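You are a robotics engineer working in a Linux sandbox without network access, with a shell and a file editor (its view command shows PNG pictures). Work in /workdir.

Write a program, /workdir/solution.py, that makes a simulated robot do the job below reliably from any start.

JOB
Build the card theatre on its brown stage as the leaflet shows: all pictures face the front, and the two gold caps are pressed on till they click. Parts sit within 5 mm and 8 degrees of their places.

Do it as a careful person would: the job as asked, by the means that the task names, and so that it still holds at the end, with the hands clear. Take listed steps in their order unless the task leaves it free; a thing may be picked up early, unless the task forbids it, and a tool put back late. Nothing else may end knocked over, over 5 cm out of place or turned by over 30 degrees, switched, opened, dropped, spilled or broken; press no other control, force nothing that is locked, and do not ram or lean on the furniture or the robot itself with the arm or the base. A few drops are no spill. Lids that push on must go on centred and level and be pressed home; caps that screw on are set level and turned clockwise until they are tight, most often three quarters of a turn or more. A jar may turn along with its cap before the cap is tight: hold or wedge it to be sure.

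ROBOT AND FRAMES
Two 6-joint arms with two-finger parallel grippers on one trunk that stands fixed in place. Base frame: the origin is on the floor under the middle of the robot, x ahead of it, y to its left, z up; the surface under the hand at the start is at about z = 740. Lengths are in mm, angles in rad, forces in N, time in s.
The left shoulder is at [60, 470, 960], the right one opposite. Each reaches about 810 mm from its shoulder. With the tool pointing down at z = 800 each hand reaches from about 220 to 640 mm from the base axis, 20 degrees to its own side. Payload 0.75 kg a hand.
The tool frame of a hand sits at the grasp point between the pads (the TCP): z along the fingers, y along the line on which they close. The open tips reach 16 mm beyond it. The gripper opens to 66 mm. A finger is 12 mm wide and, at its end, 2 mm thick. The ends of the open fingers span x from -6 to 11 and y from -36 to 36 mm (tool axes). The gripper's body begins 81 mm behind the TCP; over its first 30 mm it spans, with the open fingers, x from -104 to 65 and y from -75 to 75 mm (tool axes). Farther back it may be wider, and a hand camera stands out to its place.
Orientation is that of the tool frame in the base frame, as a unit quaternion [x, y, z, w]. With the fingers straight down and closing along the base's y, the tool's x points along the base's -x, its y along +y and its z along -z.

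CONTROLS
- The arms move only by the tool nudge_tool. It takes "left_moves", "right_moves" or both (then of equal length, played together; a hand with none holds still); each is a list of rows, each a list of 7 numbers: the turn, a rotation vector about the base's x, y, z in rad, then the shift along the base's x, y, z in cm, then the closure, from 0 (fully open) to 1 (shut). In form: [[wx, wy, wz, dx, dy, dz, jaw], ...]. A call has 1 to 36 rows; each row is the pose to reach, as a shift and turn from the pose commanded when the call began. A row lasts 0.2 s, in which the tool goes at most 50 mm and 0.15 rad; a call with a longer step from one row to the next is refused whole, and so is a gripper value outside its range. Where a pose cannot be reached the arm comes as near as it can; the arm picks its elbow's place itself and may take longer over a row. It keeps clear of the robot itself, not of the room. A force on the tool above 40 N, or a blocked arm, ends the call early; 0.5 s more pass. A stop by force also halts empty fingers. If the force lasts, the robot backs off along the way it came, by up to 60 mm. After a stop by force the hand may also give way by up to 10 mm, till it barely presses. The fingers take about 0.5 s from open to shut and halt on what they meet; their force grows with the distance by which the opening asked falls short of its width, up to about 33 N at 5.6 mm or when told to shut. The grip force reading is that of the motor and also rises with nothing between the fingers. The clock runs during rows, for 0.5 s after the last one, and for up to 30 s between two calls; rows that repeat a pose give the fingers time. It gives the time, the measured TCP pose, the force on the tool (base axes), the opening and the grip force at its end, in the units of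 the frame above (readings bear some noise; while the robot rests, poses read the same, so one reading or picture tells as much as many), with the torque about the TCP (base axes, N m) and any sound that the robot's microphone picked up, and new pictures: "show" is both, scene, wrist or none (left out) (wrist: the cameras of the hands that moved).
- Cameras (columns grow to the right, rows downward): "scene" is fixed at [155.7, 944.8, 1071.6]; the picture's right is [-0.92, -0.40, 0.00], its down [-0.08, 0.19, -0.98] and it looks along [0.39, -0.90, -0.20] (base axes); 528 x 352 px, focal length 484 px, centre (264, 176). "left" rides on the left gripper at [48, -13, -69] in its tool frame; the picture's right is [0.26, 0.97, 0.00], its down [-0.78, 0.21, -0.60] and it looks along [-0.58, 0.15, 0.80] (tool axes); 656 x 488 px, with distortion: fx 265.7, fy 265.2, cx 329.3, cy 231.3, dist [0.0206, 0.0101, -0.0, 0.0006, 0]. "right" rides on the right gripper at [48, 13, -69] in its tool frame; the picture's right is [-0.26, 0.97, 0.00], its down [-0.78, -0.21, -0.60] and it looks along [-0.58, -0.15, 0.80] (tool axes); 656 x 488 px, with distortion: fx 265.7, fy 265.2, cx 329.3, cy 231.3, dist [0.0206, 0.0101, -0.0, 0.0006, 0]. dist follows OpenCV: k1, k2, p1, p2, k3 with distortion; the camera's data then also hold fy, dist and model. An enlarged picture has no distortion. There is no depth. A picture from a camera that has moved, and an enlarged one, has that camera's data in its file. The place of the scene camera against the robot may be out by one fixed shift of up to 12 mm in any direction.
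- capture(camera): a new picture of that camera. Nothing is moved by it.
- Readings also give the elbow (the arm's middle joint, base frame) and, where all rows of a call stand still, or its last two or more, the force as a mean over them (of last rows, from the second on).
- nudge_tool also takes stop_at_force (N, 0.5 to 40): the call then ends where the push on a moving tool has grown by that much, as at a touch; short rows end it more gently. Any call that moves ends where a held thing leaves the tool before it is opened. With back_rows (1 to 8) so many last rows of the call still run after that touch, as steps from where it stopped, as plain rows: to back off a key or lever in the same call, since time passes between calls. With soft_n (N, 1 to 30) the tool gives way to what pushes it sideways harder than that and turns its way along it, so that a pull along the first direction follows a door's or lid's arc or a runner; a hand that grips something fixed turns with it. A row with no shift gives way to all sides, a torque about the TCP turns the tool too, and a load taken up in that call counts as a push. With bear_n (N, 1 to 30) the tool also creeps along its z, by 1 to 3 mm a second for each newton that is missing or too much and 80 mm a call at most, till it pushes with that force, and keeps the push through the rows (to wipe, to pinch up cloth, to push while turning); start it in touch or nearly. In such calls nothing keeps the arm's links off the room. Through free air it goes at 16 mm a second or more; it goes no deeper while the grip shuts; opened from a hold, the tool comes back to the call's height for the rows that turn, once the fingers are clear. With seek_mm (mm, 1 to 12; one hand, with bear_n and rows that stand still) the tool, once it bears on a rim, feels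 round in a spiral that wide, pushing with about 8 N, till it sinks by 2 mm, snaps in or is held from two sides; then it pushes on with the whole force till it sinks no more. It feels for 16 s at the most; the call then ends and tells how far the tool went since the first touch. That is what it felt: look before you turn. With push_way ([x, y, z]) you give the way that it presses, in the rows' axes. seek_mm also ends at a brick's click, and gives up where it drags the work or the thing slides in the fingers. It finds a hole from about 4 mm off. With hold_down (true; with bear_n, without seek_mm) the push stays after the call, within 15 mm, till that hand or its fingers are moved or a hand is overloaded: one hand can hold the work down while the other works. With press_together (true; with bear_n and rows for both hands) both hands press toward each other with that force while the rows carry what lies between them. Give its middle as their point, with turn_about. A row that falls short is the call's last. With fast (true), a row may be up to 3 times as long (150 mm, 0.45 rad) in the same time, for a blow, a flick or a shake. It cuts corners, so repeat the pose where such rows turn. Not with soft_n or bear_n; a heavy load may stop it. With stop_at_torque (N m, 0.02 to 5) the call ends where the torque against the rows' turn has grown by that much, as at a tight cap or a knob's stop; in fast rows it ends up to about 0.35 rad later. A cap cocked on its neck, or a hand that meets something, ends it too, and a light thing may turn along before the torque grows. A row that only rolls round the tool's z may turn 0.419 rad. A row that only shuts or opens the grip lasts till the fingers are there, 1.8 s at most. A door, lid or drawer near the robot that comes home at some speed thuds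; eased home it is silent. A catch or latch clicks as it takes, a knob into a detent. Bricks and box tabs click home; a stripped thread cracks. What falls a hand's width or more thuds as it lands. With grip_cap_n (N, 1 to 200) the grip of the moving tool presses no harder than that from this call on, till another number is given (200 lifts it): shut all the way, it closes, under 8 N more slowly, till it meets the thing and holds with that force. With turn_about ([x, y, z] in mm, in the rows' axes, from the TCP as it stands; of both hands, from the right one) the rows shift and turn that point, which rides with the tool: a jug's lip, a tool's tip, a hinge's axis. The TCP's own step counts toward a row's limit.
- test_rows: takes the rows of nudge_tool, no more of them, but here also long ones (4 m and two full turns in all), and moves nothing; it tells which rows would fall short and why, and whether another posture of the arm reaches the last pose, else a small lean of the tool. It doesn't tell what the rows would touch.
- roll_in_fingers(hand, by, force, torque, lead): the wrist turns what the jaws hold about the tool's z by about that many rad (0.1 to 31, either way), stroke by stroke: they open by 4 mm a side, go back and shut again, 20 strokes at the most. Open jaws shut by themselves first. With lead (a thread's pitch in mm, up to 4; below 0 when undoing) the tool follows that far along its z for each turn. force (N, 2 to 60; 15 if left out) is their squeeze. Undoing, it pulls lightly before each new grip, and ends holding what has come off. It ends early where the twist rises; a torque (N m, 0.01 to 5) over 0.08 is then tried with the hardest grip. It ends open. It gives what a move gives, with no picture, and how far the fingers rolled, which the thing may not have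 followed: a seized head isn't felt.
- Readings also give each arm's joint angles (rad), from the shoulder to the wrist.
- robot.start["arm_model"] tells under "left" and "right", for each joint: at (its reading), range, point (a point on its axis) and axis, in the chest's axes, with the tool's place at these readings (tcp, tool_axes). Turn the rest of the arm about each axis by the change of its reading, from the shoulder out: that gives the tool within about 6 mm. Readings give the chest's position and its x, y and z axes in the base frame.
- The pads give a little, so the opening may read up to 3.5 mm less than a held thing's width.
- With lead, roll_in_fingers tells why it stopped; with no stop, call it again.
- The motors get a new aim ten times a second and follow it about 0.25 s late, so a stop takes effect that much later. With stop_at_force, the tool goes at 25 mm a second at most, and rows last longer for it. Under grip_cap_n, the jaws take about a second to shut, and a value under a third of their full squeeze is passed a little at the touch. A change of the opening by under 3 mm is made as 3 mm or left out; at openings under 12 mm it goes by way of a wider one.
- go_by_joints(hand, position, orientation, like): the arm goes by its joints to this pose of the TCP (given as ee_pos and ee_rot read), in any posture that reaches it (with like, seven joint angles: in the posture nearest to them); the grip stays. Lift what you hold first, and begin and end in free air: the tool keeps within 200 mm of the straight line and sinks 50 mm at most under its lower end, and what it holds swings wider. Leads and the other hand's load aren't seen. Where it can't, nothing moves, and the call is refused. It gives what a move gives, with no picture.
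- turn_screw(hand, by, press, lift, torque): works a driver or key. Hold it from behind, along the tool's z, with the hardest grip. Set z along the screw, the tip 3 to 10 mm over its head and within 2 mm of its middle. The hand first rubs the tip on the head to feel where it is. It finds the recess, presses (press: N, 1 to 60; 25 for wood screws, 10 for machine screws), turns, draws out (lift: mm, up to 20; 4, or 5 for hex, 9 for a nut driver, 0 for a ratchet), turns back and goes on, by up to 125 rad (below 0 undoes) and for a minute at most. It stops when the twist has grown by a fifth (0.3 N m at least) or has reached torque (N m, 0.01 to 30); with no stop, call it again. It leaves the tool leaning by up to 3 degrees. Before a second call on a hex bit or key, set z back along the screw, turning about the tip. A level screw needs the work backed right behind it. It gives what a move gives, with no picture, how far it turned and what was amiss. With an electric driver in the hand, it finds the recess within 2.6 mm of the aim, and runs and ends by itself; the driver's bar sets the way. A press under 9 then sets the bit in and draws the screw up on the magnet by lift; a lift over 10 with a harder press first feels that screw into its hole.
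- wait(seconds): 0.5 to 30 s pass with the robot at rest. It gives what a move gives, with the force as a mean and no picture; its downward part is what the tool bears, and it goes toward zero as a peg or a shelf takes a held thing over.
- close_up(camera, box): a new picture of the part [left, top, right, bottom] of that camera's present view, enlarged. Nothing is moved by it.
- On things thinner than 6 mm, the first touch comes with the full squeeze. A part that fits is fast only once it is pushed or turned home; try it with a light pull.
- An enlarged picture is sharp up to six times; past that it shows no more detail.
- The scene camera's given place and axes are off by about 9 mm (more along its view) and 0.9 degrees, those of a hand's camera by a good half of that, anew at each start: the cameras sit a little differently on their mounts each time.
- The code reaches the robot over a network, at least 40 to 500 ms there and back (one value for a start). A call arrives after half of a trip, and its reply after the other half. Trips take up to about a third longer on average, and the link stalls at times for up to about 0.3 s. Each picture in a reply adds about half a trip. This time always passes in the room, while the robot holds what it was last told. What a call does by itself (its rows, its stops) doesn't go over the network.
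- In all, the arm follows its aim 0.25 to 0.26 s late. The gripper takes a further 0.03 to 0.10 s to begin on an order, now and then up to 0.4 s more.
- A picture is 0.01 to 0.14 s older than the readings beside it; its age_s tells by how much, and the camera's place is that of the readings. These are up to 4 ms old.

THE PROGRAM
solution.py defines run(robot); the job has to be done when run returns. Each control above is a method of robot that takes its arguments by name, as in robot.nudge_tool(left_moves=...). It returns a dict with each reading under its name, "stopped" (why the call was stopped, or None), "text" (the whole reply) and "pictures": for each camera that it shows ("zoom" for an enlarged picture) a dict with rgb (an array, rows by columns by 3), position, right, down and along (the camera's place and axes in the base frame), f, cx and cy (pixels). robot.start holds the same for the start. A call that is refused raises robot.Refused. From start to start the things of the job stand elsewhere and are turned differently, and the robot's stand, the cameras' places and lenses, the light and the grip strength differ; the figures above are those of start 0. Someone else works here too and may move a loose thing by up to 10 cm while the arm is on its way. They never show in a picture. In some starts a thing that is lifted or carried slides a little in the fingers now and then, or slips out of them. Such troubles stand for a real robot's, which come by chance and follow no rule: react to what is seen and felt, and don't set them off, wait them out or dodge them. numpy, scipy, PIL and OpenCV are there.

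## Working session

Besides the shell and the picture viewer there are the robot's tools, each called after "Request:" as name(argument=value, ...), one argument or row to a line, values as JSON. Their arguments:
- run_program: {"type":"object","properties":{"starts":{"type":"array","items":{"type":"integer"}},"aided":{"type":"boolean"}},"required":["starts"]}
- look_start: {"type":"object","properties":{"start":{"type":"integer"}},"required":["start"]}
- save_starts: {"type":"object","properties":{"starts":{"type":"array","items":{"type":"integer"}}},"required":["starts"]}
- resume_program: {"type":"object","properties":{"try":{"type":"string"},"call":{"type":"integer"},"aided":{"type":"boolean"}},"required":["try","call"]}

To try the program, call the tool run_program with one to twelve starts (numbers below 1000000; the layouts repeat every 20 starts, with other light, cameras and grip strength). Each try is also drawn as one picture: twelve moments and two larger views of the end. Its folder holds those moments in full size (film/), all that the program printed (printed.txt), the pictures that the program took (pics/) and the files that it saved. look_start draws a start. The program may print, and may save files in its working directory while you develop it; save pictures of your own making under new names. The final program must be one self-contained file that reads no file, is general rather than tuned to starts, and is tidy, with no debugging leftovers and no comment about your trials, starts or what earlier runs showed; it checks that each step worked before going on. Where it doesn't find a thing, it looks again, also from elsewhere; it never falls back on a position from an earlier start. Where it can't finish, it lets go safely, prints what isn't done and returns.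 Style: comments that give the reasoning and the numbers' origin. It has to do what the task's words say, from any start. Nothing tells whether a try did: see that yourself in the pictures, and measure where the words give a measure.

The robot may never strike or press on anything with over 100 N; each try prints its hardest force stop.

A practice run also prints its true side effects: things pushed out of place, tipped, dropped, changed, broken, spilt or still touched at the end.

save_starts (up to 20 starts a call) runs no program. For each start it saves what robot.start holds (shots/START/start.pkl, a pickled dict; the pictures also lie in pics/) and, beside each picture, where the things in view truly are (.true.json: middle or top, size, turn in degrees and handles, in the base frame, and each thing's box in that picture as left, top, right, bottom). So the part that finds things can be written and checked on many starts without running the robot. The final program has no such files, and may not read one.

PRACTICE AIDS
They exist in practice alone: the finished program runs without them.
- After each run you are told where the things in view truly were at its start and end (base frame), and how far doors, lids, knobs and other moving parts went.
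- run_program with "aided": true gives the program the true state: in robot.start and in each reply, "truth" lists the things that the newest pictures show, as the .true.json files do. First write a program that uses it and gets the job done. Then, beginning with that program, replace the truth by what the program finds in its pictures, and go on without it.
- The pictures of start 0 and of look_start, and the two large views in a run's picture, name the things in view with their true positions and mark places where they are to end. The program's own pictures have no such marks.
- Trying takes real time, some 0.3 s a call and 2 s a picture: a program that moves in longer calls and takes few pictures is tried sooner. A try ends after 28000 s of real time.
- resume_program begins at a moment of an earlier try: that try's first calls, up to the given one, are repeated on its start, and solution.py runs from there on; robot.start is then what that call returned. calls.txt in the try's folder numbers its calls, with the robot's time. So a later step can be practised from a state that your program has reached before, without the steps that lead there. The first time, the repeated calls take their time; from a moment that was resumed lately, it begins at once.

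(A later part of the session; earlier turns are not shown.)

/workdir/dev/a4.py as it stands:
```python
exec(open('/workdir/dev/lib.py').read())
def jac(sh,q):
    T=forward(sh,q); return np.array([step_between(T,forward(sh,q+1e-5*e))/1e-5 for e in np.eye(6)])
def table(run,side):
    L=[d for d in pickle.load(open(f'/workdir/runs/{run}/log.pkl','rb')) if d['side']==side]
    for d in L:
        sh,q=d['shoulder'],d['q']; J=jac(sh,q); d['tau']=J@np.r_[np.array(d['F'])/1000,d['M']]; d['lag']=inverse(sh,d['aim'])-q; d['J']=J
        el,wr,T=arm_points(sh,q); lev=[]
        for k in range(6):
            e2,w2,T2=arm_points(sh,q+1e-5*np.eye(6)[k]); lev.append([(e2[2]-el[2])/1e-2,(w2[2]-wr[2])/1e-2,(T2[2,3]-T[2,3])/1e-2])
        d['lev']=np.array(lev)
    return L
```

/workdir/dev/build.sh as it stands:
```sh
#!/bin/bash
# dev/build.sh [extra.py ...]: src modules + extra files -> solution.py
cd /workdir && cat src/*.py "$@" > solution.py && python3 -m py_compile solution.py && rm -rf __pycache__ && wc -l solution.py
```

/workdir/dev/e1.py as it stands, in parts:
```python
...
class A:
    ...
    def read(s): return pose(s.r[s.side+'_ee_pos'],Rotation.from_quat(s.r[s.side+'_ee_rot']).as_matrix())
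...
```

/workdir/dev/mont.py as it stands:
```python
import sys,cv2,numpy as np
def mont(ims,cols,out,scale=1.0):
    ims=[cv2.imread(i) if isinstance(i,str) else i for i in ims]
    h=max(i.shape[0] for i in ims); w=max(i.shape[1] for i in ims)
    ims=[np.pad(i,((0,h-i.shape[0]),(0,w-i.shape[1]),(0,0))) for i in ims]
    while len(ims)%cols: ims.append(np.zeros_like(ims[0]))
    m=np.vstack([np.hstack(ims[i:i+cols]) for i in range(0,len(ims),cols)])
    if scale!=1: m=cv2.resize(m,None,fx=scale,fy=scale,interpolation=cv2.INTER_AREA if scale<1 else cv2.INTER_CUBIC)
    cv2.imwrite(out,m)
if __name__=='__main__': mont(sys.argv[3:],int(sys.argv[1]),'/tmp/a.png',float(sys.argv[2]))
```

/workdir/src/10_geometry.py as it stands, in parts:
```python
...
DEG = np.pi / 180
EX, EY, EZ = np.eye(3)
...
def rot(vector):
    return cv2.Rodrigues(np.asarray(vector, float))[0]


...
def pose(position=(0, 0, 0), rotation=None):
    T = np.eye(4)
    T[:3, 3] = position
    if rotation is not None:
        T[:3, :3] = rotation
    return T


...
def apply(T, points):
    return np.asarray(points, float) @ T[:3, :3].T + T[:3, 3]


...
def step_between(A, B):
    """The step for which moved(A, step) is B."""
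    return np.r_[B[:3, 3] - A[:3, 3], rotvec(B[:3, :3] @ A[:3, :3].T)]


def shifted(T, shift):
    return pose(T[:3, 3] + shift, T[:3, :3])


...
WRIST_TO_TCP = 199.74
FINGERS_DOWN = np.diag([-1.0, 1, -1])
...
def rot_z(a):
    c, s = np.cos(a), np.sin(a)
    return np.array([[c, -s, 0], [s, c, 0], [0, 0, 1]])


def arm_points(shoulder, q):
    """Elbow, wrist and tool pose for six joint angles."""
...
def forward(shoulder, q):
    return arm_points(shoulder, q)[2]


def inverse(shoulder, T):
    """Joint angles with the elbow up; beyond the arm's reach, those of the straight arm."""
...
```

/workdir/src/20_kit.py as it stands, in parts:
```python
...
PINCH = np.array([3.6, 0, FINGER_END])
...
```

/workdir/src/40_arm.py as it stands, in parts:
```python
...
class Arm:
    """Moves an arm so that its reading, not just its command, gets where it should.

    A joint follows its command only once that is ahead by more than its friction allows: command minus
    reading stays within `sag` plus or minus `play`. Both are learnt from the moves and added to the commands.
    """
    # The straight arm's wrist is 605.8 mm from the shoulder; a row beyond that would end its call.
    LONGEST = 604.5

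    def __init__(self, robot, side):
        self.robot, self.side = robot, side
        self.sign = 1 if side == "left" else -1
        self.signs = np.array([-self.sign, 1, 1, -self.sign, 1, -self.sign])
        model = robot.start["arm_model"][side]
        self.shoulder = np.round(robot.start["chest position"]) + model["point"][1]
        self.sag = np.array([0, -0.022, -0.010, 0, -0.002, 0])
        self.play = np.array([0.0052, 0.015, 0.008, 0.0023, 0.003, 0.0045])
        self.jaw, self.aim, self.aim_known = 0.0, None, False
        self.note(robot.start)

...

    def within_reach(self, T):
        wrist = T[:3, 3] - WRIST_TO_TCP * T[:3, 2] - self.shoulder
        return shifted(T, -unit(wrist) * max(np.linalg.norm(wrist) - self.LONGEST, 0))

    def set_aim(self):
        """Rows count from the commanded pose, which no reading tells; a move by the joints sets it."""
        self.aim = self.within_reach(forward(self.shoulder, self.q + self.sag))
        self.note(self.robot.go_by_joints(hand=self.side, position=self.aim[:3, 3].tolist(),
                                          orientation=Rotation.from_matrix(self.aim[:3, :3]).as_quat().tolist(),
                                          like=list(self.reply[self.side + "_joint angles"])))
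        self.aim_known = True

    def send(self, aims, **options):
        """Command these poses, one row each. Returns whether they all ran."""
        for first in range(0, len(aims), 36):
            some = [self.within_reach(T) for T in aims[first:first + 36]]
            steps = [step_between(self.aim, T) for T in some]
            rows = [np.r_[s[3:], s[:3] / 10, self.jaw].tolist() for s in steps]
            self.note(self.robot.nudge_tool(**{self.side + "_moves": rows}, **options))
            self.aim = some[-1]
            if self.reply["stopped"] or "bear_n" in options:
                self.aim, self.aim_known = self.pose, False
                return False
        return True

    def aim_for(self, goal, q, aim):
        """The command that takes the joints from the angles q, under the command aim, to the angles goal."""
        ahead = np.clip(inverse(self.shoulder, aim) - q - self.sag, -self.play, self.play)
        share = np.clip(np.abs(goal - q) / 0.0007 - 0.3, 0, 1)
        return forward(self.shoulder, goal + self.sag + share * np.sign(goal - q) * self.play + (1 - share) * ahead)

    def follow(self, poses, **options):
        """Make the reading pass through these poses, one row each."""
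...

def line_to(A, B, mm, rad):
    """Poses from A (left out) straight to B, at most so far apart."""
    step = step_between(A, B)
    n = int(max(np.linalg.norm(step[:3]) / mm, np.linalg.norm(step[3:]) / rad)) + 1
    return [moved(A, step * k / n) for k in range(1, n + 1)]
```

Request:
run_program(
  starts=[6],
)

```text
start 6: the program ran to its end; ended at 182 s after 153 calls; force stops 0; side effects: none; picture: runs/021_start6/film.png
truly, at the start (base frame, mm): blue waves card middle [390.0, 302.0, 775.0], turned -90.0 degrees; teal waves card middle [390.0, -227.0, 779.0], turned -90.0 degrees; duck figure middle [390.0, 189.0, 790.0], turned -90.0 degrees; frog figure middle [390.0, -307.0, 787.0], turned -90.0 degrees; boat figure middle [390.0, -367.0, 797.0], turned -90.0 degrees; reeds card middle [445.0, 197.0, 800.0], turned -90.0 degrees; reeds card middle [445.0, -227.0, 800.0], turned -90.0 degrees; blossom tree middle [443.0, 297.0, 808.0], turned -90.0 degrees; autumn tree middle [443.0, -327.0, 808.0], turned -90.0 degrees; backdrop middle [608.0, 257.0, 827.0], turned -90.0 degrees; curtain arch middle [613.0, -287.0, 827.0], turned -90.0 degrees; roof rail middle [500.0, 257.0, 773.0], turned -90.0 degrees; roof rail middle [500.0, -287.0, 773.0], turned -90.0 degrees; purple bunting card middle [555.0, 257.0, 779.0], turned -90.0 degrees; cream bunting card middle [555.0, -287.0, 779.0], turned -90.0 degrees; footlight cap middle [375.0, 69.0, 765.0], turned -90.0 degrees
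truly, at the end (base frame, mm): blue waves card middle [390.0, 302.0, 775.0], turned -90.0 degrees; teal waves card middle [390.0, -227.0, 779.0], turned -90.0 degrees; duck figure middle [390.0, 189.0, 790.0], turned -90.0 degrees; frog figure middle [390.0, -307.0, 787.0], turned -90.0 degrees; boat figure middle [390.0, -367.0, 797.0], turned -90.0 degrees; reeds card middle [445.0, 197.0, 800.0], turned -90.0 degrees; reeds card middle [445.0, -227.0, 800.0], turned -90.0 degrees; blossom tree middle [443.0, 297.0, 808.0], turned -90.0 degrees; autumn tree middle [443.0, -327.0, 808.0], turned -90.0 degrees; backdrop middle [608.0, 257.0, 827.0], turned -90.0 degrees; curtain arch middle [613.0, -287.0, 827.0], turned -90.0 degrees; roof rail middle [500.0, 257.0, 773.0], turned -90.0 degrees; roof rail middle [500.0, -287.0, 773.0], turned -90.0 degrees; purple bunting card middle [555.0, 257.0, 779.0], turned -90.0 degrees; cream bunting card middle [555.0, -287.0, 779.0], turned -90.0 degrees; footlight cap middle [375.0, 69.0, 765.0], turned -90.0 degrees
t: 24.0
left_ee_pos: [456.9, 106.9, 966.3]
left_ee_rot: [0.6  1.466, 0.887]
right_elbow: [138.2, -373.8, 1239.8]
chest position: [-0.0, 0.0, 960.0]
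chest axes: [[1.0, 0.0, 0.0], [0.0, 1.0, 0.0], [0.0, 0.0, 1.0]]
t: 113.0
left_ee_pos: [569.3, 107.0, 959.2]
left_ee_rot: [0.  1.466, 0.887]
right_elbow: [138.2, -373.8, 1239.8]
chest position: [-0.0, 0.0, 960.0]
chest axes: [[1.0, 0.0, 0.0], [0.0, 1.0, 0.0], [0.0, 0.0, 1.0]]
```

```bash
cd /workdir && python3 - <<'E'
exec(open('/workdir/dev/lib.py').read())
L=pickle.load(open(sorted(glob.glob('runs/*'))[-1]+'/log.pkl','rb'))
np.set_printoptions(precision=1)
for i in range(0,len(L),16):
    S=L[i:i+16]; lag=np.array([s[2]-s[3] for s in S])*1000
    print(S[0][:2],'mean',lag.mean(0),'std',lag.std(0),'dt',round(np.mean([s[6] for s in S]),1))
    if i in (64,80):
        for j in range(6): print('   ',lag[:,j])
E
```

```text
(500, 'gbj') mean [ 4.8 -7.9 -5.1 -2.5  1.  -0.5] std [0.5 0.8 1.6 2.6 2.1 1.9] dt 1.1
(500, 'row') mean [ 4.  -7.7 -8.1 -0.7  2.8 -1.3] std [0.7 1.3 2.9 1.1 2.8 3.4] dt 1.1
(500, 'dither') mean [ 3.4 -9.8 -2.4 -5.3 -1.9  9.9] std [0.5 1.9 1.8 1.2 2.  3.4] dt 1.3
(500, 'dither2') mean [ 3.7 -7.  -5.8 -5.1 -1.8  0.9] std [0.4 0.9 2.  1.3 2.5 1.4] dt 1.3
(593, 'gbj') mean [  3.7 -13.3 -14.8  -3.6   2.7  -1.2] std [1.2 1.7 5.3 1.6 4.2 1.9] dt 1.1
    [1.2 1.9 2.1 2.4 2.8 3.2 3.8 4.3 4.6 5.1 5.4 4.6 3.7 4.3 4.6 4.8]
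    [-15.8 -15.  -13.  -12.5 -13.3 -12.7 -12.8 -12.5 -11.7 -10.6  -9.6 -14.2 -13.2 -16.  -15.  -14.2]
    [ -8.1 -23.  -23.2 -18.   -9.8 -15.2 -12.9 -10.1 -19.8 -19.8 -19.2 -12.1  -9.6  -6.4 -18.4 -11.5]
    [-6.5 -5.6 -4.7 -3.5 -2.7 -1.9 -5.7 -4.7 -3.8 -2.9 -1.9 -0.9 -4.4 -3.7 -2.6 -1.4]
    [ 1.2 10.2  4.9 -0.  -0.7  5.8 -3.   2.6 11.3  7.   4.4 -1.8 -1.9  0.4  4.5 -1.5]
    [ 1.2 -1.7 -2.2 -1.2  0.2 -0.9 -0.2  1.1 -1.1 -2.4 -1.2 -0.4  0.8 -0.3 -6.  -4.8]
(593, 'row') mean [  2.6 -16.3  -6.5  -4.6  -0.3   2.7] std [2.  2.5 5.2 1.6 4.1 1.6] dt 1.1
    [-1.  -0.6  0.   1.   1.1  1.7  2.1  2.4  3.2  3.6  3.6  4.2  4.2  4.7  5.1  5.5]
    [-14.8 -13.7 -15.  -14.1 -13.1 -13.1 -16.6 -16.2 -16.2 -14.2 -16.6 -21.4 -20.1 -19.4 -18.4 -17.2]
    [ -8.3 -18.1  -9.5  -6.6  -6.4  -9.5  -5.9  -2.9  -9.  -12.5  -5.3   7.4  -6.8  -4.8  -2.9  -2.1]
    [-1.1 -5.5 -4.7 -3.7 -7.2 -6.8 -5.7 -4.7 -3.4 -2.9 -3.7 -6.1 -4.5 -3.8 -2.8 -6.5]
    [ 4.4  2.5 -2.8  0.1 -1.5  5.2 -6.8 -0.4  6.   4.9 -4.5 -7.   0.9 -1.1 -0.2 -4.7]
    [-0.4  0.5  1.6  2.6  1.8  2.8  1.7  2.6  1.9  1.5  3.   3.6  4.9  3.9  4.9  5.5]
(593, 'dither') mean [  3.2 -17.7  -3.4  -5.7  -4.2   9.6] std [1.6 2.8 4.4 1.3 3.8 3.5] dt 1.3
(593, 'dither2') mean [  4.  -14.9 -12.2  -4.6   2.1  -0.2] std [1.1 2.3 9.8 1.2 5.1 2.5] dt 1.3
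```

```bash
cd /workdir && python3 - <<'E'
exec(open('/workdir/dev/a4.py').read())
np.set_printoptions(precision=1)
play=np.array([0.0052, 0.015, 0.008, 0.0023, 0.003, 0.0045])
I=lambda v:' '.join(f'{x*1000:4.0f}' for x in v)
L=table('020_start6','left'); n=0
for d in L:
    if d['tag'] not in('nudge','down','hover'): continue
    w=inverse(d['shoulder'],d['aim'])-d['sag']; pred=np.clip(d['q0'],w-play,w+play)-d['q0']
    st=np.linalg.norm(arm_points(d['shoulder'],d['q'])[1]-d['shoulder'])
    print(f"{d['tag']:5s} {st:.0f} n{len(d['aims'])}",'pred',I(pred) if d['tag']!='hover' else '','err',I(d['q']-d['q0']-pred),'lag',I(d['lag']),d.get('miss',''))
L=pickle.load(open('runs/021_start6/log.pkl','rb')); sh=np.array([60,470,960.])
for i in range(0,len(L),16):
    S=L[i:i+16]; lag=np.array([s[2]-s[3] for s in S]); pt=PINCH+forward(sh,S[0][3])[:3,:3].T@[0,0,-50]
    P=np.array([apply(forward(sh,s[3]),pt)-apply(forward(sh,s[2]),pt) for s in S]); print(S[0][:2],'step noise',np.diff(P,axis=0).std(0))
E
```

```text
hover 594 n29 pred  err   -5   21  -28    3   18   -6 lag    1  -16    7   -6   -9    5 
down  591 n3 pred    5   -5   37    0  -52    6 err    6    3    7   -7   -3    7 lag    4  -42    0   -1   -6    1 
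nudge 591 n2 pred   -4    0  -11    2    7  -10 err    3    0   11   -3   -7    8 lag   -8  -32  -25    4    6  -14 [ 0.1  1.9 -3.6]
nudge 592 n1 pred   -3    0  -12    1    7   -5 err   -1   -2   -0    0    2   -2 lag   -6  -27  -25    4    4  -12 [-0.7 -0.6  1.1]
nudge 590 n4 pred    1    0   24   -1  -28   13 err   -1    1   -6    0    3   -4 lag    5  -30   -3   -1   -5    0 [-0.2 -0.9  1.5]
nudge 588 n4 pred    1    0   33   -4  -36   12 err   -0    1    1    0   -3   -1 lag    5  -25   -4   -1   -2    1 [-0.  -0.2 -0.8]
hover 554 n13 pred  err   -0   15    1    3    1    0 lag   -3  -12  -17   -7    3   -1 
down  553 n2 pred    0   12    7  -21  -27   29 err    0    1    3    3   -1   -2 lag   -3   -9   -4  -13   -1   10 
nudge 555 n2 pred   -1    4  -17   12   14  -17 err    1    3   -1   -2    4    2 lag   -4  -11  -18   -7    1   -1 [-0.5  0.4 -1.4]
nudge 556 n1 pred   -0    0   -5    3    3   -5 err   -0    0   -2    2    1   -2 lag   -4  -11  -16   -9    1    1 [ 0.2 -0.2  0.3]
nudge 555 n4 pred    2    9    7  -17  -10   31 err   -1    0   -0    3   -1   -5 lag    7  -11   -1  -16   -4   14 [-0.2 -0.1 -0.3]
nudge 555 n2 pred    0   13    1   -9  -10   14 err   -0   -1   -0   -1   -1   -1 lag    8   -9   -0  -15   -3   16 [-0.  -0.4  0.9]
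hover 595 n8 pred  err   -5    8    6    5    1  -10 lag   -2   -8  -24   -2   -2    1 
down  594 n3 pred    4    0   34   -8  -49   21 err    3   11  -18    1    8   -3 lag    4  -18   10   -6  -16   10 
nudge 594 n3 pred   -3    0   -4    0    9   -8 err   -0   -0    5    0   -2    3 lag   -5  -16  -11   -2   -7   -2 [-0.4  0.4 -1.4]
nudge 594 n1 pred    0    1   -6    0    3   -1 err   -0    0    4   -0   -2    1 lag   -5  -14  -15   -2   -5   -3 [-0.5  0.1 -1.3]
nudge 595 n2 pred    0   12   -9    0    0    2 err   -0    0   -6   -0    5   -2 lag    6  -14   -9   -4  -11    8 [-0.  -0.5  1.8]
nudge 593 n3 pred    0    0   33   -1  -34   11 err    0    2   -7    1   -1   -2 lag    6  -23   13   -7  -14   10 [ 1.3 -0.6  1.2]
hover 570 n15 pred  err   -4    8   14   -4   -3    5 lag   -1   -6  -30    0    4  -11 
down  572 n3 pred    4   17   -4  -14  -20   29 err    3   10  -18   10    5  -15 lag    5  -14  -11  -15   -4   12 
nudge 571 n5 pred   -5  -11   16    2   -7  -11 err   -0    1   -4   -0   -1    3 lag   -4  -42    3  -10   -4    0 [ 0.8 -0.3  0.7]
nudge 571 n1 pred   -0   -3    7    0   -2    0 err   -0    2   -6   -0    2    0 lag   -4  -44    9  -12   -6    4 [ 0.5 -0.5  0.8]
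nudge 568 n7 pred    2    2   27  -31  -16   64 err    1   -1    6   -1   -3    0 lag    5  -14    3  -14   -2    9 [-0.1  1.1 -1.6]
nudge 568 n2 pred   -2   12   -5    0   -6   -4 err    1   -2    5   -2    0    3 lag   -6  -11  -17   -9   -3   -3 [-0.5  0.9 -0.2]
hover 596 n12 pred  err   -5  -12   28   -4  -11    5 lag    1    5  -50   -2   10  -17 
down  597 n4 pred    5   19   14  -15  -24   39 err    6   25  -35    4   16  -18 lag    4  -20    1  -10  -12   10 
nudge 596 n6 pred   -7  -13    6   12    0  -28 err   -1   -7   15   -2   -7    9 lag   -4  -36  -14   -4   -0   -8 [-0.4  0.1 -0.4]
nudge 597 n4 pred    1    2   -2   -5    0   13 err   -1    1   -5    3   -0   -6 lag    7   -8  -21  -12   -0    8 [ 0.5 -0.3  0.9]
nudge 595 n2 pred    1    0   25  -13  -12   28 err    1    5   -3   -1   -1   -0 lag    6  -23   -4  -11   -3    8 [ 0.3  0.1 -2.4]
nudge 595 n2 pred   -2    0   16    0  -12    0 err    2   -0   -5   -1    3   -0 lag   -5  -34    1   -9   -6    5 [0.7 0.6 2. ]
(500, 'gbj') step noise [0.4 0.5 0.6]
(500, 'row') step noise [0.4 0.4 0.7]
(500, 'dither') step noise [0.8 0.3 0.6]
(500, 'dither2') step noise [1.  0.4 0.6]
(593, 'gbj') step noise [0.9 0.6 2. ]
(593, 'row') step noise [1.1 0.8 1.7]
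(593, 'dither') step noise [1.1 0.6 1.1]
(593, 'dither2') step noise [0.8 0.5 3. ]
```

```bash
cd /workdir && cat > dev/a5.py <<'E'
exec(open('/workdir/dev/a4.py').read())
from scipy.optimize import least_squares
D=[table(r,s) for r in sys.argv[1:] for s in ('left','right')]
for L in D:
    for d in L:
        d['cq']=np.array([inverse(d['shoulder'],A) for A in list(d['aims'][-8:-1])+[d['aim']]])
        T=forward(d['shoulder'],d['q']); r=apply(T,PINCH)-T[:3,3]+[0,0,-50]; d['Jp']=d['J'][:,:3]+np.cross(d['J'][:,3:],r)
        d['st']=np.linalg.norm(arm_points(d['shoulder'],d['q'])[1]-d['shoulder'])
def sim(k,play,gain,clipg=1.0):
    out=[]
    for L in D:
        res=np.zeros(6)
        for d in L:
            if d['tag'] in('look','view','hover',''): res*=0
            g=k*(d['lev'][:,1]+d['lev'][:,2])/2; q=d['q0']
            for c in d['cq']: w=c-g-res; last=q; q=np.clip(q,w-play,w+play)
            e=d['q']-q; out.append((d['tag'],d['st'],e,e@d['Jp']))
            turned=d['q']-d['q0']; turned=np.where(turned*(w-q)>0,turned,0)
            sure=gain*np.clip(np.abs(turned)/.003-.3,0,1); lag=d['lag']-g
            res=res+sure*(lag-np.sign(turned)*play-res); res=res+clipg*(np.clip(res,lag-play,lag+play)-res)
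    return out
def rep(o):
    for tags in (('look','view','hover'),('pre','down','lift','back'),('nudge',)):
        print('   ',tags[0],*[np.sqrt((np.array([p for t,s,e,p in o if t in tags and (s>575)==far])**2).mean(0)) for far in (False,True)],end='')
    print()
k0=np.array([0,.042,.03,.11,.085,0]); p0=np.array([0.0052, 0.015, 0.008, 0.0023, 0.003, 0.0045])
f=lambda x:np.concatenate([np.r_[e*200,p] for t,s,e,p in sim(x[:6],x[6:12],.3,.5) if t!='set'])
r=least_squares(f,np.r_[k0,p0],loss='soft_l1',x_scale=np.r_[k0+.01,p0],diff_step=1e-2); print(np.round(r.x,4).tolist())
for gain,c in ((0,0),(.2,.3),(.4,.5),(.4,1),(.7,1)): print(gain,c,end=''); rep(sim(r.x[:6],r.x[6:],gain,c))
E
python3 dev/a5.py 020_start6 020_start15;  python3 dev/a5.py 020_start6 | head -4
```

```text
[0.0, 0.0411, 0.0362, 0.0944, 0.0639, -0.0882, 0.0054, 0.0145, 0.0092, 0.0037, 0.0027, 0.0064]
0 0    look [1.35 1.14 1.47] [1.9  1.62 1.63]    pre [1.46 1.14 1.69] [1.25 1.14 2.14]    nudge [0.89 0.69 1.27] [0.91 0.85 2.31]
0.2 0.3    look [1.35 1.14 1.47] [1.9  1.62 1.63]    pre [1.56 1.1  2.01] [1.35 1.07 3.  ]    nudge [0.87 0.77 1.4 ] [1.   0.91 2.1 ]
0.4 0.5    look [1.35 1.14 1.47] [1.9  1.62 1.63]    pre [1.6  1.16 2.17] [1.45 1.12 3.1 ]    nudge [0.9  0.82 1.58] [1.07 0.96 2.17]
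0.4 1    look [1.35 1.14 1.47] [1.9  1.62 1.63]    pre [1.64 1.31 2.56] [1.74 1.27 3.93]    nudge [0.85 0.85 1.81] [1.16 0.96 2.49]
0.7 1    look [1.35 1.14 1.47] [1.9  1.62 1.63]    pre [1.73 1.34 3.22] [1.73 1.18 3.86]    nudge [1.03 0.92 1.9 ] [1.21 0.93 2.42]
[0.0, 0.0415, 0.0363, 0.0994, 0.0456, 9.4344, 0.0049, 0.0141, 0.0094, 0.0036, 0.0024, 0.0058]
0 0    look [1.32 1.1  1.27] [2.13 1.53 1.19]    pre [0.97 0.73 1.25] [1.02 0.51 1.45]    nudge [0.84 0.7  0.87] [0.95 0.71 1.87]
0.2 0.3    look [1.32 1.1  1.27] [2.13 1.53 1.19]    pre [1.22 0.76 1.44] [0.95 0.56 2.39]    nudge [0.85 0.73 0.92] [1.   0.85 1.68]
0.4 0.5    look [1.32 1.1  1.27] [2.13 1.53 1.19]    pre [1.39 0.8  1.57] [1.07 0.79 2.83]    nudge [0.84 0.74 1.  ] [1.1  0.95 1.77]
```

```bash
cd /workdir && cat > dev/a6.py <<'E'
src=open('/workdir/dev/a5.py').read(); exec(src[:src.index('r=least')])
ALL=D
for L in ALL:
    D=[L]; r=least_squares(f,np.r_[k0,p0],loss='soft_l1',x_scale=np.r_[k0+.01,p0],diff_step=1e-2); print(np.round(r.x,4).tolist()); o=sim(r.x[:6],r.x[6:],0,0); rep(o)
    print('   mean err',np.mean([e for t,s,e,p in o],0)*1000)
    for (t,s,e,p),d in zip(o,L):
        if np.abs(p).max()>4.5: print('      ',t,round(s),d['t'],np.round(e*1000),np.round(p,1),np.round(d['q'],2))
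E
python3 dev/a6.py 020_start6 020_start15
```

```text
[0.0, 0.0406, 0.0374, 0.1229, 0.0598, 7.6487, 0.0045, 0.0143, 0.0094, 0.0033, 0.0023, 0.0064]
    look [0.85 1.09 0.97] [2.63 1.84 0.71]    pre [0.98 0.66 1.42] [1.44 0.54 1.56]    nudge [0.74 0.62 0.66] [0.9  0.78 1.92]
   mean err [-0.62  0.18 -0.67 -0.21  0.16  0.03]
[0.0, 0.0429, 0.0343, 0.0831, 0.0365, -0.0316, 0.0051, 0.0138, 0.0095, 0.0039, 0.0025, 0.0055]
    look [1.65 1.05 1.38] [1.33 1.15 1.48]    pre [0.93 0.75 1.1 ] [0.65 0.57 1.4 ]    nudge [0.87 0.73 1.09] [0.92 0.73 1.64]
   mean err [ 0.12 -0.64  0.47 -0.35  0.06 -0.52]
[0.0, 0.0405, 0.0349, 0.0953, 0.084, 3620.0969, 0.006, 0.0147, 0.0081, 0.0045, 0.0027, 0.0073]
    look [0.98 0.98 1.35] [1.82 1.6  0.7 ]    pre [0.38 0.6  1.14] [1.54 1.23 2.25]    nudge [1.47 0.53 2.38] [0.87 0.75 2.15]
   mean err [-0.44 -0.36  0.   -0.42  0.21  1.07]
       down 577 207.0 [ -1.   0. -14.   0.  -4.  -5.] [ 4.  -2.6  4.9] [-0.5   1.02  0.81 -0.73  1.06  1.37]
       nudge 598 338.2 [  0.  -2. -13.   2.   2.  -4.] [ 2.3 -0.5  5.6] [-0.34  1.19  0.52 -1.    1.21  1.53]
[0.0, 0.041, 0.038, 0.0812, 0.0837, -0.1502, 0.0058, 0.0155, 0.0098, 0.0034, 0.0037, 0.007]
    look [1.17 1.11 1.72] [1.75 1.85 2.35]    pre [2.55 1.72 2.43] [1.01 1.36 2.74]    nudge [0.97 0.87 2.04] [1.01 0.93 2.94]
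   mean err [-0.05  0.04 -0.31  0.16  0.31 -1.76]
        446 6.4 [  2. -10.  -4.  -7.   4.   8.] [ 0.2 -0.9  4.7] [ 0.89 -0.13  1.68 -0.1   1.33  0.39]
       hover 596 101.0 [ 0.  2.  8.  3.  4. -2.] [-3.2 -1.6 -5. ] [ 0.68  1.15  0.56  0.27  0.87 -1.17]
       down 594 138.8 [-0. 10. -5.  3.  3. -2.] [-1.6 -0.4 -5.8] [ 0.67  1.16  0.59  0.46  0.74 -1.37]
       pre 387 166.4 [-20.  -5.  13. -16.  27.  -1.] [-7.4 -5.4  2.9] [-0.07  0.61  1.95  1.2   1.28 -2.56]
       lift 387 168.8 [ -2.  16.  -0. -19.   1.   3.] [-5.5 -2.5 -7.6] [-0.05  0.57  1.95  1.18  1.28 -2.49]
       down 596 266.8 [-0. 10. -8. -3.  9.  1.] [-1.1 -1.7 -4.8] [ 0.68  1.09  0.57  0.18  1.08 -1.05]
       nudge 598 269.5 [  2.  -2. -16.  -2.  11.   2.] [0.8 1.9 6.5] [ 0.68  1.11  0.52  0.17  1.12 -1.05]
       nudge 596 271.2 [ 1. -5. -6. -1.  5. -2.] [0.6 1.1 4.8] [ 0.67  1.1   0.55  0.18  1.09 -1.06]
       nudge 595 272.9 [  0.  -2. -21.  -1.  13.  -0.] [2.1 1.9 8.1] [ 0.67  1.1   0.57  0.18  1.06 -1.06]
```

```bash
cd /workdir && cp src/40_arm.py dev/old_arm.txt && python3 - <<'E'
p='/workdir/src/40_arm.py'; s=open(p).read()
s=s.replace('''    A joint follows its command only once that is ahead by more than its friction allows: command minus
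    reading stays within `sag` plus or minus `play`. Both are learnt from the moves and added to the commands.
    """
''','''    A joint sags under the arm's weight, and follows its command only once that is ahead by more than its
    friction allows. Both are added to the commands.
    """
    # Fitted to commands and readings in free air: rad per mm of the weight's lever, and rad to either side.
    SAG = np.array([0, 41, 36, 95, 65, 0]) * 1e-6
    PLAY = np.array([5.2, 14.3, 9.2, 3.6, 2.6, 6.0]) * 1e-3
''')
s=s.replace('''        self.sag = np.array([0, -0.022, -0.010, 0, -0.002, 0])
        self.play = np.array([0.0052, 0.015, 0.008, 0.0023, 0.003, 0.0045])
        self.jaw, self.aim, self.aim_known = 0.0, None, False
''','''        self.jaw, self.aim = 0.0, None
''')
s=s.replace('''    def within_reach(self, T):''','''    def sag(self, q):
        def height(angles):
            return apply(forward(self.shoulder, angles), -100 * EZ)[2]

        return self.SAG * (np.array([height(q + 1e-4 * e) for e in np.eye(6)]) - height(q)) / 1e-4

    def within_reach(self, T):''')
s=s.replace("self.q + self.sag))","self.q + self.sag(self.q)))").replace("        self.aim_known = True\n","")
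s=s.replace("self.aim, self.aim_known = self.pose, False","self.aim = self.pose")
a=s.index('    def aim_for('); b=s.index('def line_to(')
s=s[:a]+'''    def follow(self, poses, insist=0.0, **options):
        """Make the reading pass through these poses, one row each.

        insist: the share of the joints' present lag beyond their play that is taken to last.
        """
        aims, q = [self.aim], self.q
        lag = inverse(self.shoulder, self.aim) - q - self.sag(q)
        ahead = np.clip(lag, -self.PLAY, self.PLAY)
        extra = insist * (lag - ahead)
        for T in poses:
            turn = inverse(self.shoulder, T) - q
            share = np.clip(np.abs(turn) / 0.0007 - 0.3, 0, 1)
            q, ahead = q + turn, ahead + share * (np.sign(turn) * self.PLAY - ahead)
            aims += line_to(aims[-1], forward(self.shoulder, q + self.sag(q) + ahead + extra), 48, 0.145)
        return self.send(aims[1:], **options)

    def nudge(self, point, shift, insist=0.0):
        """Shift a point of the tool by a few mm. A commanded turn comes in jerks, so the command only shifts."""
        sag = self.sag(self.q)
        lag = inverse(self.shoulder, self.aim) - self.q - sag
        sag = sag + insist * (lag - np.clip(lag, -self.PLAY, self.PLAY))

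        def outcome(offset):
            wanted = inverse(self.shoulder, shifted(self.aim, offset)) - sag
            return np.clip(self.q, wanted - self.PLAY, wanted + self.PLAY)

        goal, offset, best = apply(self.pose, point) + shift, np.array(shift, float), (np.inf, None)
        for _ in range(80):
            miss = goal - apply(forward(self.shoulder, outcome(offset)), point)
            if np.linalg.norm(miss) < best[0]:
                best = np.linalg.norm(miss), offset
            if best[0] < 0.1:
                break
            offset = offset + 0.5 * miss
        return self.send(line_to(self.aim, shifted(self.aim, best[1]), 4, 1))


'''+s[b:]
open(p,'w').write(s)
E
cat > dev/e9.py <<'E'
import pickle
def run(robot):
    rng=np.random.default_rng(1); a=Arm(robot,'left'); a.jaw=.8; a.set_aim(); L=[]
    b=Arm(robot,'right'); b.set_aim(); b.follow(line_to(b.pose,pose((330,-300,1050),FINGERS_DOWN),30,.1))
    for trial in range(48):
        if trial%4==0: th=rng.uniform(5,55)*DEG; y=rng.uniform(40,110)
        R=rot(-th*EX)@rot_z(-90*DEG)@FINGERS_DOWN; d=[540,578,594][trial//4%3]
        T=pose((300,y,960),R)
        while np.linalg.norm(T[:3,3]-WRIST_TO_TCP*T[:3,2]-a.shoulder)<d: T[0,3]+=1
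        pt=PINCH+R.T@[0,0,-60]; mode=trial%4
        a.follow(line_to(a.pose,shifted(T,[-25,15,15]),30,.12)+line_to(shifted(T,[-25,15,15]),T,9,.1))
        rec=[]
        for h in (-8,-8.5,-9,-14,-8,-14):
            G=shifted(T,[0,0,h]); before=apply(a.pose,pt)-apply(G,pt)
            if mode==0: a.follow([G],.5)
            if mode==1: a.follow(line_to(a.pose,G,2,.006)+[G],.5)
            if mode==2: a.nudge(pt,apply(G,pt)-apply(a.pose,pt),.5)
            if mode==3: a.follow(line_to(a.pose,shifted(a.pose,-before),2,.006),.5)
            rec.append((apply(a.pose,pt)-apply(G,pt),step_between(G,a.pose)[3:],a.q,inverse(a.shoulder,a.aim)))
        L.append((d,mode,rec))
    pickle.dump(L,open('log.pkl','wb'))
E
dev/build.sh dev/e9.py
```

```text
1392 solution.py
```

Request:
run_program(
  starts=[3,15],
)

```text
start 3: the program ran to its end; ended at 495 s after 339 calls; force stops 0; side effects: none; picture: runs/022_start3/film.png
truly, at the start (base frame, mm): blue waves card middle [490.0, 352.0, 775.0], turned -90.0 degrees; teal waves card middle [490.0, -177.0, 779.0], turned -90.0 degrees; duck figure middle [490.0, 239.0, 790.0], turned -90.0 degrees; frog figure middle [490.0, -257.0, 787.0], turned -90.0 degrees; boat figure middle [490.0, -317.0, 797.0], turned -90.0 degrees; reeds card middle [545.0, 247.0, 800.0], turned -90.0 degrees; reeds card middle [545.0, -177.0, 800.0], turned -90.0 degrees; blossom tree middle [543.0, 347.0, 808.0], turned -90.0 degrees; autumn tree middle [543.0, -277.0, 808.0], turned -90.0 degrees; backdrop middle [708.0, 307.0, 827.0], turned -90.0 degrees; curtain arch middle [713.0, -237.0, 827.0], turned -90.0 degrees; roof rail middle [600.0, 307.0, 773.0], turned -90.0 degrees; roof rail middle [600.0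, -237.0, 773.0], turned -90.0 degrees; purple bunting card middle [655.0, 307.0, 779.0], turned -90.0 degrees; cream bunting card middle [655.0, -237.0, 779.0], turned -90.0 degrees; footlight cap middle [475.0, 119.0, 765.0], turned -90.0 degrees
truly, at the end (base frame, mm): blue waves card middle [490.0, 352.0, 775.0], turned -90.0 degrees; teal waves card middle [490.0, -177.0, 779.0], turned -90.0 degrees; duck figure middle [490.0, 239.0, 790.0], turned -90.0 degrees; frog figure middle [490.0, -257.0, 787.0], turned -90.0 degrees; boat figure middle [490.0, -317.0, 797.0], turned -90.0 degrees; reeds card middle [545.0, 247.0, 800.0], turned -90.0 degrees; reeds card middle [545.0, -177.0, 800.0], turned -90.0 degrees; blossom tree middle [543.0, 347.0, 808.0], turned -90.0 degrees; autumn tree middle [543.0, -277.0, 808.0], turned -90.0 degrees; backdrop middle [708.0, 307.0, 827.0], turned -90.0 degrees; curtain arch middle [713.0, -237.0, 827.0], turned -90.0 degrees; roof rail middle [600.0, 307.0, 773.0], turned -90.0 degrees; roof rail middle [600.0, -237.0, 773.0], turned -90.0 degrees; purple bunting card middle [655.0, 307.0, 779.0], turned -90.0 degrees; cream bunting card middle [655.0, -237.0, 779.0], turned -90.0 degrees; footlight cap middle [475.0, 119.0, 765.0], turned -90.0 degrees

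start 15: the program ran to its end; ended at 506 s after 339 calls; force stops 0; side effects: none; picture: runs/022_start15/film.png
truly, at the start (base frame, mm): blue waves card middle [440.0, 352.0, 775.0], turned -90.0 degrees; teal waves card middle [440.0, -177.0, 779.0], turned -90.0 degrees; duck figure middle [440.0, 239.0, 790.0], turned -90.0 degrees; frog figure middle [440.0, -257.0, 787.0], turned -90.0 degrees; boat figure middle [440.0, -317.0, 797.0], turned -90.0 degrees; reeds card middle [495.0, 247.0, 800.0], turned -90.0 degrees; reeds card middle [495.0, -177.0, 800.0], turned -90.0 degrees; blossom tree middle [493.0, 347.0, 808.0], turned -90.0 degrees; autumn tree middle [493.0, -277.0, 808.0], turned -90.0 degrees; backdrop middle [658.0, 307.0, 827.0], turned -90.0 degrees; curtain arch middle [663.0, -237.0, 827.0], turned -90.0 degrees; roof rail middle [550.0, 307.0, 773.0], turned -90.0 degrees; roof rail middle [550.0, -237.0, 773.0], turned -90.0 degrees; purple bunting card middle [605.0, 307.0, 779.0], turned -90.0 degrees; cream bunting card middle [605.0, -237.0, 779.0], turned -90.0 degrees; footlight cap middle [425.0, 119.0, 765.0], turned -90.0 degrees
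truly, at the end (base frame, mm): blue waves card middle [440.0, 352.0, 775.0], turned -90.0 degrees; teal waves card middle [440.0, -177.0, 779.0], turned -90.0 degrees; duck figure middle [440.0, 239.0, 790.0], turned -90.0 degrees; frog figure middle [440.0, -257.0, 787.0], turned -90.0 degrees; boat figure middle [440.0, -317.0, 797.0], turned -90.0 degrees; reeds card middle [495.0, 247.0, 800.0], turned -90.0 degrees; reeds card middle [495.0, -177.0, 800.0], turned -90.0 degrees; blossom tree middle [493.0, 347.0, 808.0], turned -90.0 degrees; autumn tree middle [493.0, -277.0, 808.0], turned -90.0 degrees; backdrop middle [658.0, 307.0, 827.0], turned -90.0 degrees; curtain arch middle [663.0, -237.0, 827.0], turned -90.0 degrees; roof rail middle [550.0, 307.0, 773.0], turned -90.0 degrees; roof rail middle [550.0, -237.0, 773.0], turned -90.0 degrees; purple bunting card middle [605.0, 307.0, 779.0], turned -90.0 degrees; cream bunting card middle [605.0, -237.0, 779.0], turned -90.0 degrees; footlight cap middle [425.0, 119.0, 765.0], turned -90.0 degrees
```

```bash
cd /workdir; python3 - <<'E'
exec(open('/workdir/dev/lib.py').read())
L=sum([pickle.load(open(r+'/log.pkl','rb')) for r in sorted(glob.glob('runs/022*'))],[])
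np.set_printoptions(precision=2)
for m in range(4):
  for d in (540,578,594):
    E=np.array([[np.r_[r[0],r[1]/DEG] for r in rec] for dd,mm,rec in L if dd==d and mm==m]); rms=lambda x:np.sqrt((x.reshape(-1,6)**2).mean(0))
    print(m,d,'first',rms(E[:,0])[:3],'small',rms(E[:,1:3])[:3],'down',rms(E[:,[3,5]]),'up',rms(E[:,4])[:3])
E
```

```text
0 540 first [0.62 0.79 0.43] small [0.72 0.58 1.39] down [1.12 1.27 1.96 0.17 0.26 0.18] up [0.73 0.78 0.98]
0 578 first [1.06 0.79 1.55] small [0.85 0.73 1.98] down [1.01 0.65 1.95 0.14 0.2  0.15] up [0.8  1.21 2.18]
0 594 first [0.95 0.78 2.87] small [0.69 1.03 1.47] down [0.9  1.02 2.51 0.18 0.28 0.12] up [1.34 0.62 2.28]
1 540 first [0.62 0.63 0.94] small [0.91 0.7  1.14] down [1.33 0.51 1.89 0.15 0.22 0.17] up [0.82 0.67 2.06]
1 578 first [1.11 0.77 2.82] small [1.53 1.05 2.43] down [1.47 0.93 2.6  0.2  0.32 0.19] up [0.91 0.78 2.34]
1 594 first [0.73 0.73 3.2 ] small [0.92 0.82 2.88] down [1.45 1.03 3.2  0.3  0.31 0.19] up [1.56 1.3  5.34]
2 540 first [0.86 0.63 1.9 ] small [0.63 0.68 1.22] down [1.13 0.57 1.7  0.3  0.23 0.43] up [0.66 1.17 1.55]
2 578 first [1.37 0.48 1.97] small [0.65 0.73 1.43] down [0.68 0.6  1.36 0.24 0.24 0.6 ] up [0.9  0.75 1.8 ]
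2 594 first [1.29 0.65 3.91] small [0.87 0.47 1.47] down [0.8  0.6  2.17 0.35 0.42 0.47] up [1.22 1.35 4.36]
3 540 first [0.98 0.67 1.56] small [0.81 0.62 1.2 ] down [0.93 0.68 1.71 0.36 0.3  0.37] up [0.97 1.14 1.64]
3 578 first [0.67 0.7  2.7 ] small [0.67 0.66 1.65] down [0.95 0.7  1.18 0.32 0.4  0.46] up [0.81 0.4  1.97]
3 594 first [0.95 0.83 1.74] small [0.7  0.56 1.39] down [1.17 0.62 2.58 0.31 0.39 0.45] up [1.31 0.69 1.83]
```

```bash
cd /workdir && ls . src dev runs && wc -l src/* && cat dev/build.sh
```

```text
.:
dev
pics
runs
shots
solution.py
src
start0

dev:
a3.py
a4.py
a5.py
a6.py
build.sh
bundle.py
dbg.py
e0.py
e1.py
e2.py
e3.py
e4.py
e5.py
e6.py
e7.py
e8.py
e9.py
fake.py
fitfinger.py
kin.py
lib.py
mont.py
old_arm.txt
ov.py
poses.pkl
poses11.pkl
showq.py
vis.py

runs:
002_start1
004_start6
005_start6
006_start6
007_start6
008_start6
009_start9
010_start9
011_start6
012_start6
013_start6
014_start6
015_start6
016_start6
017_start22
017_start29
017_start31
018_start29
019_start6
020_start15
020_start6
021_start6
022_start15
022_start3

src:
10_geometry.py
20_kit.py
25_parts.py
30_vision.py
40_arm.py
45_hand.py
50_scene.py
55_plan.py
  116 src/10_geometry.py
  136 src/20_kit.py
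  258 src/25_parts.py
  245 src/30_vision.py
  112 src/40_arm.py
  122 src/45_hand.py
  284 src/50_scene.py
   98 src/55_plan.py
 1371 total
#!/bin/bash
# dev/build.sh [extra.py ...]: src modules + extra files -> solution.py
cd /workdir && cat src/*.py "$@" > solution.py && python3 -m py_compile solution.py && rm -rf __pycache__ && wc -l solution.py
```

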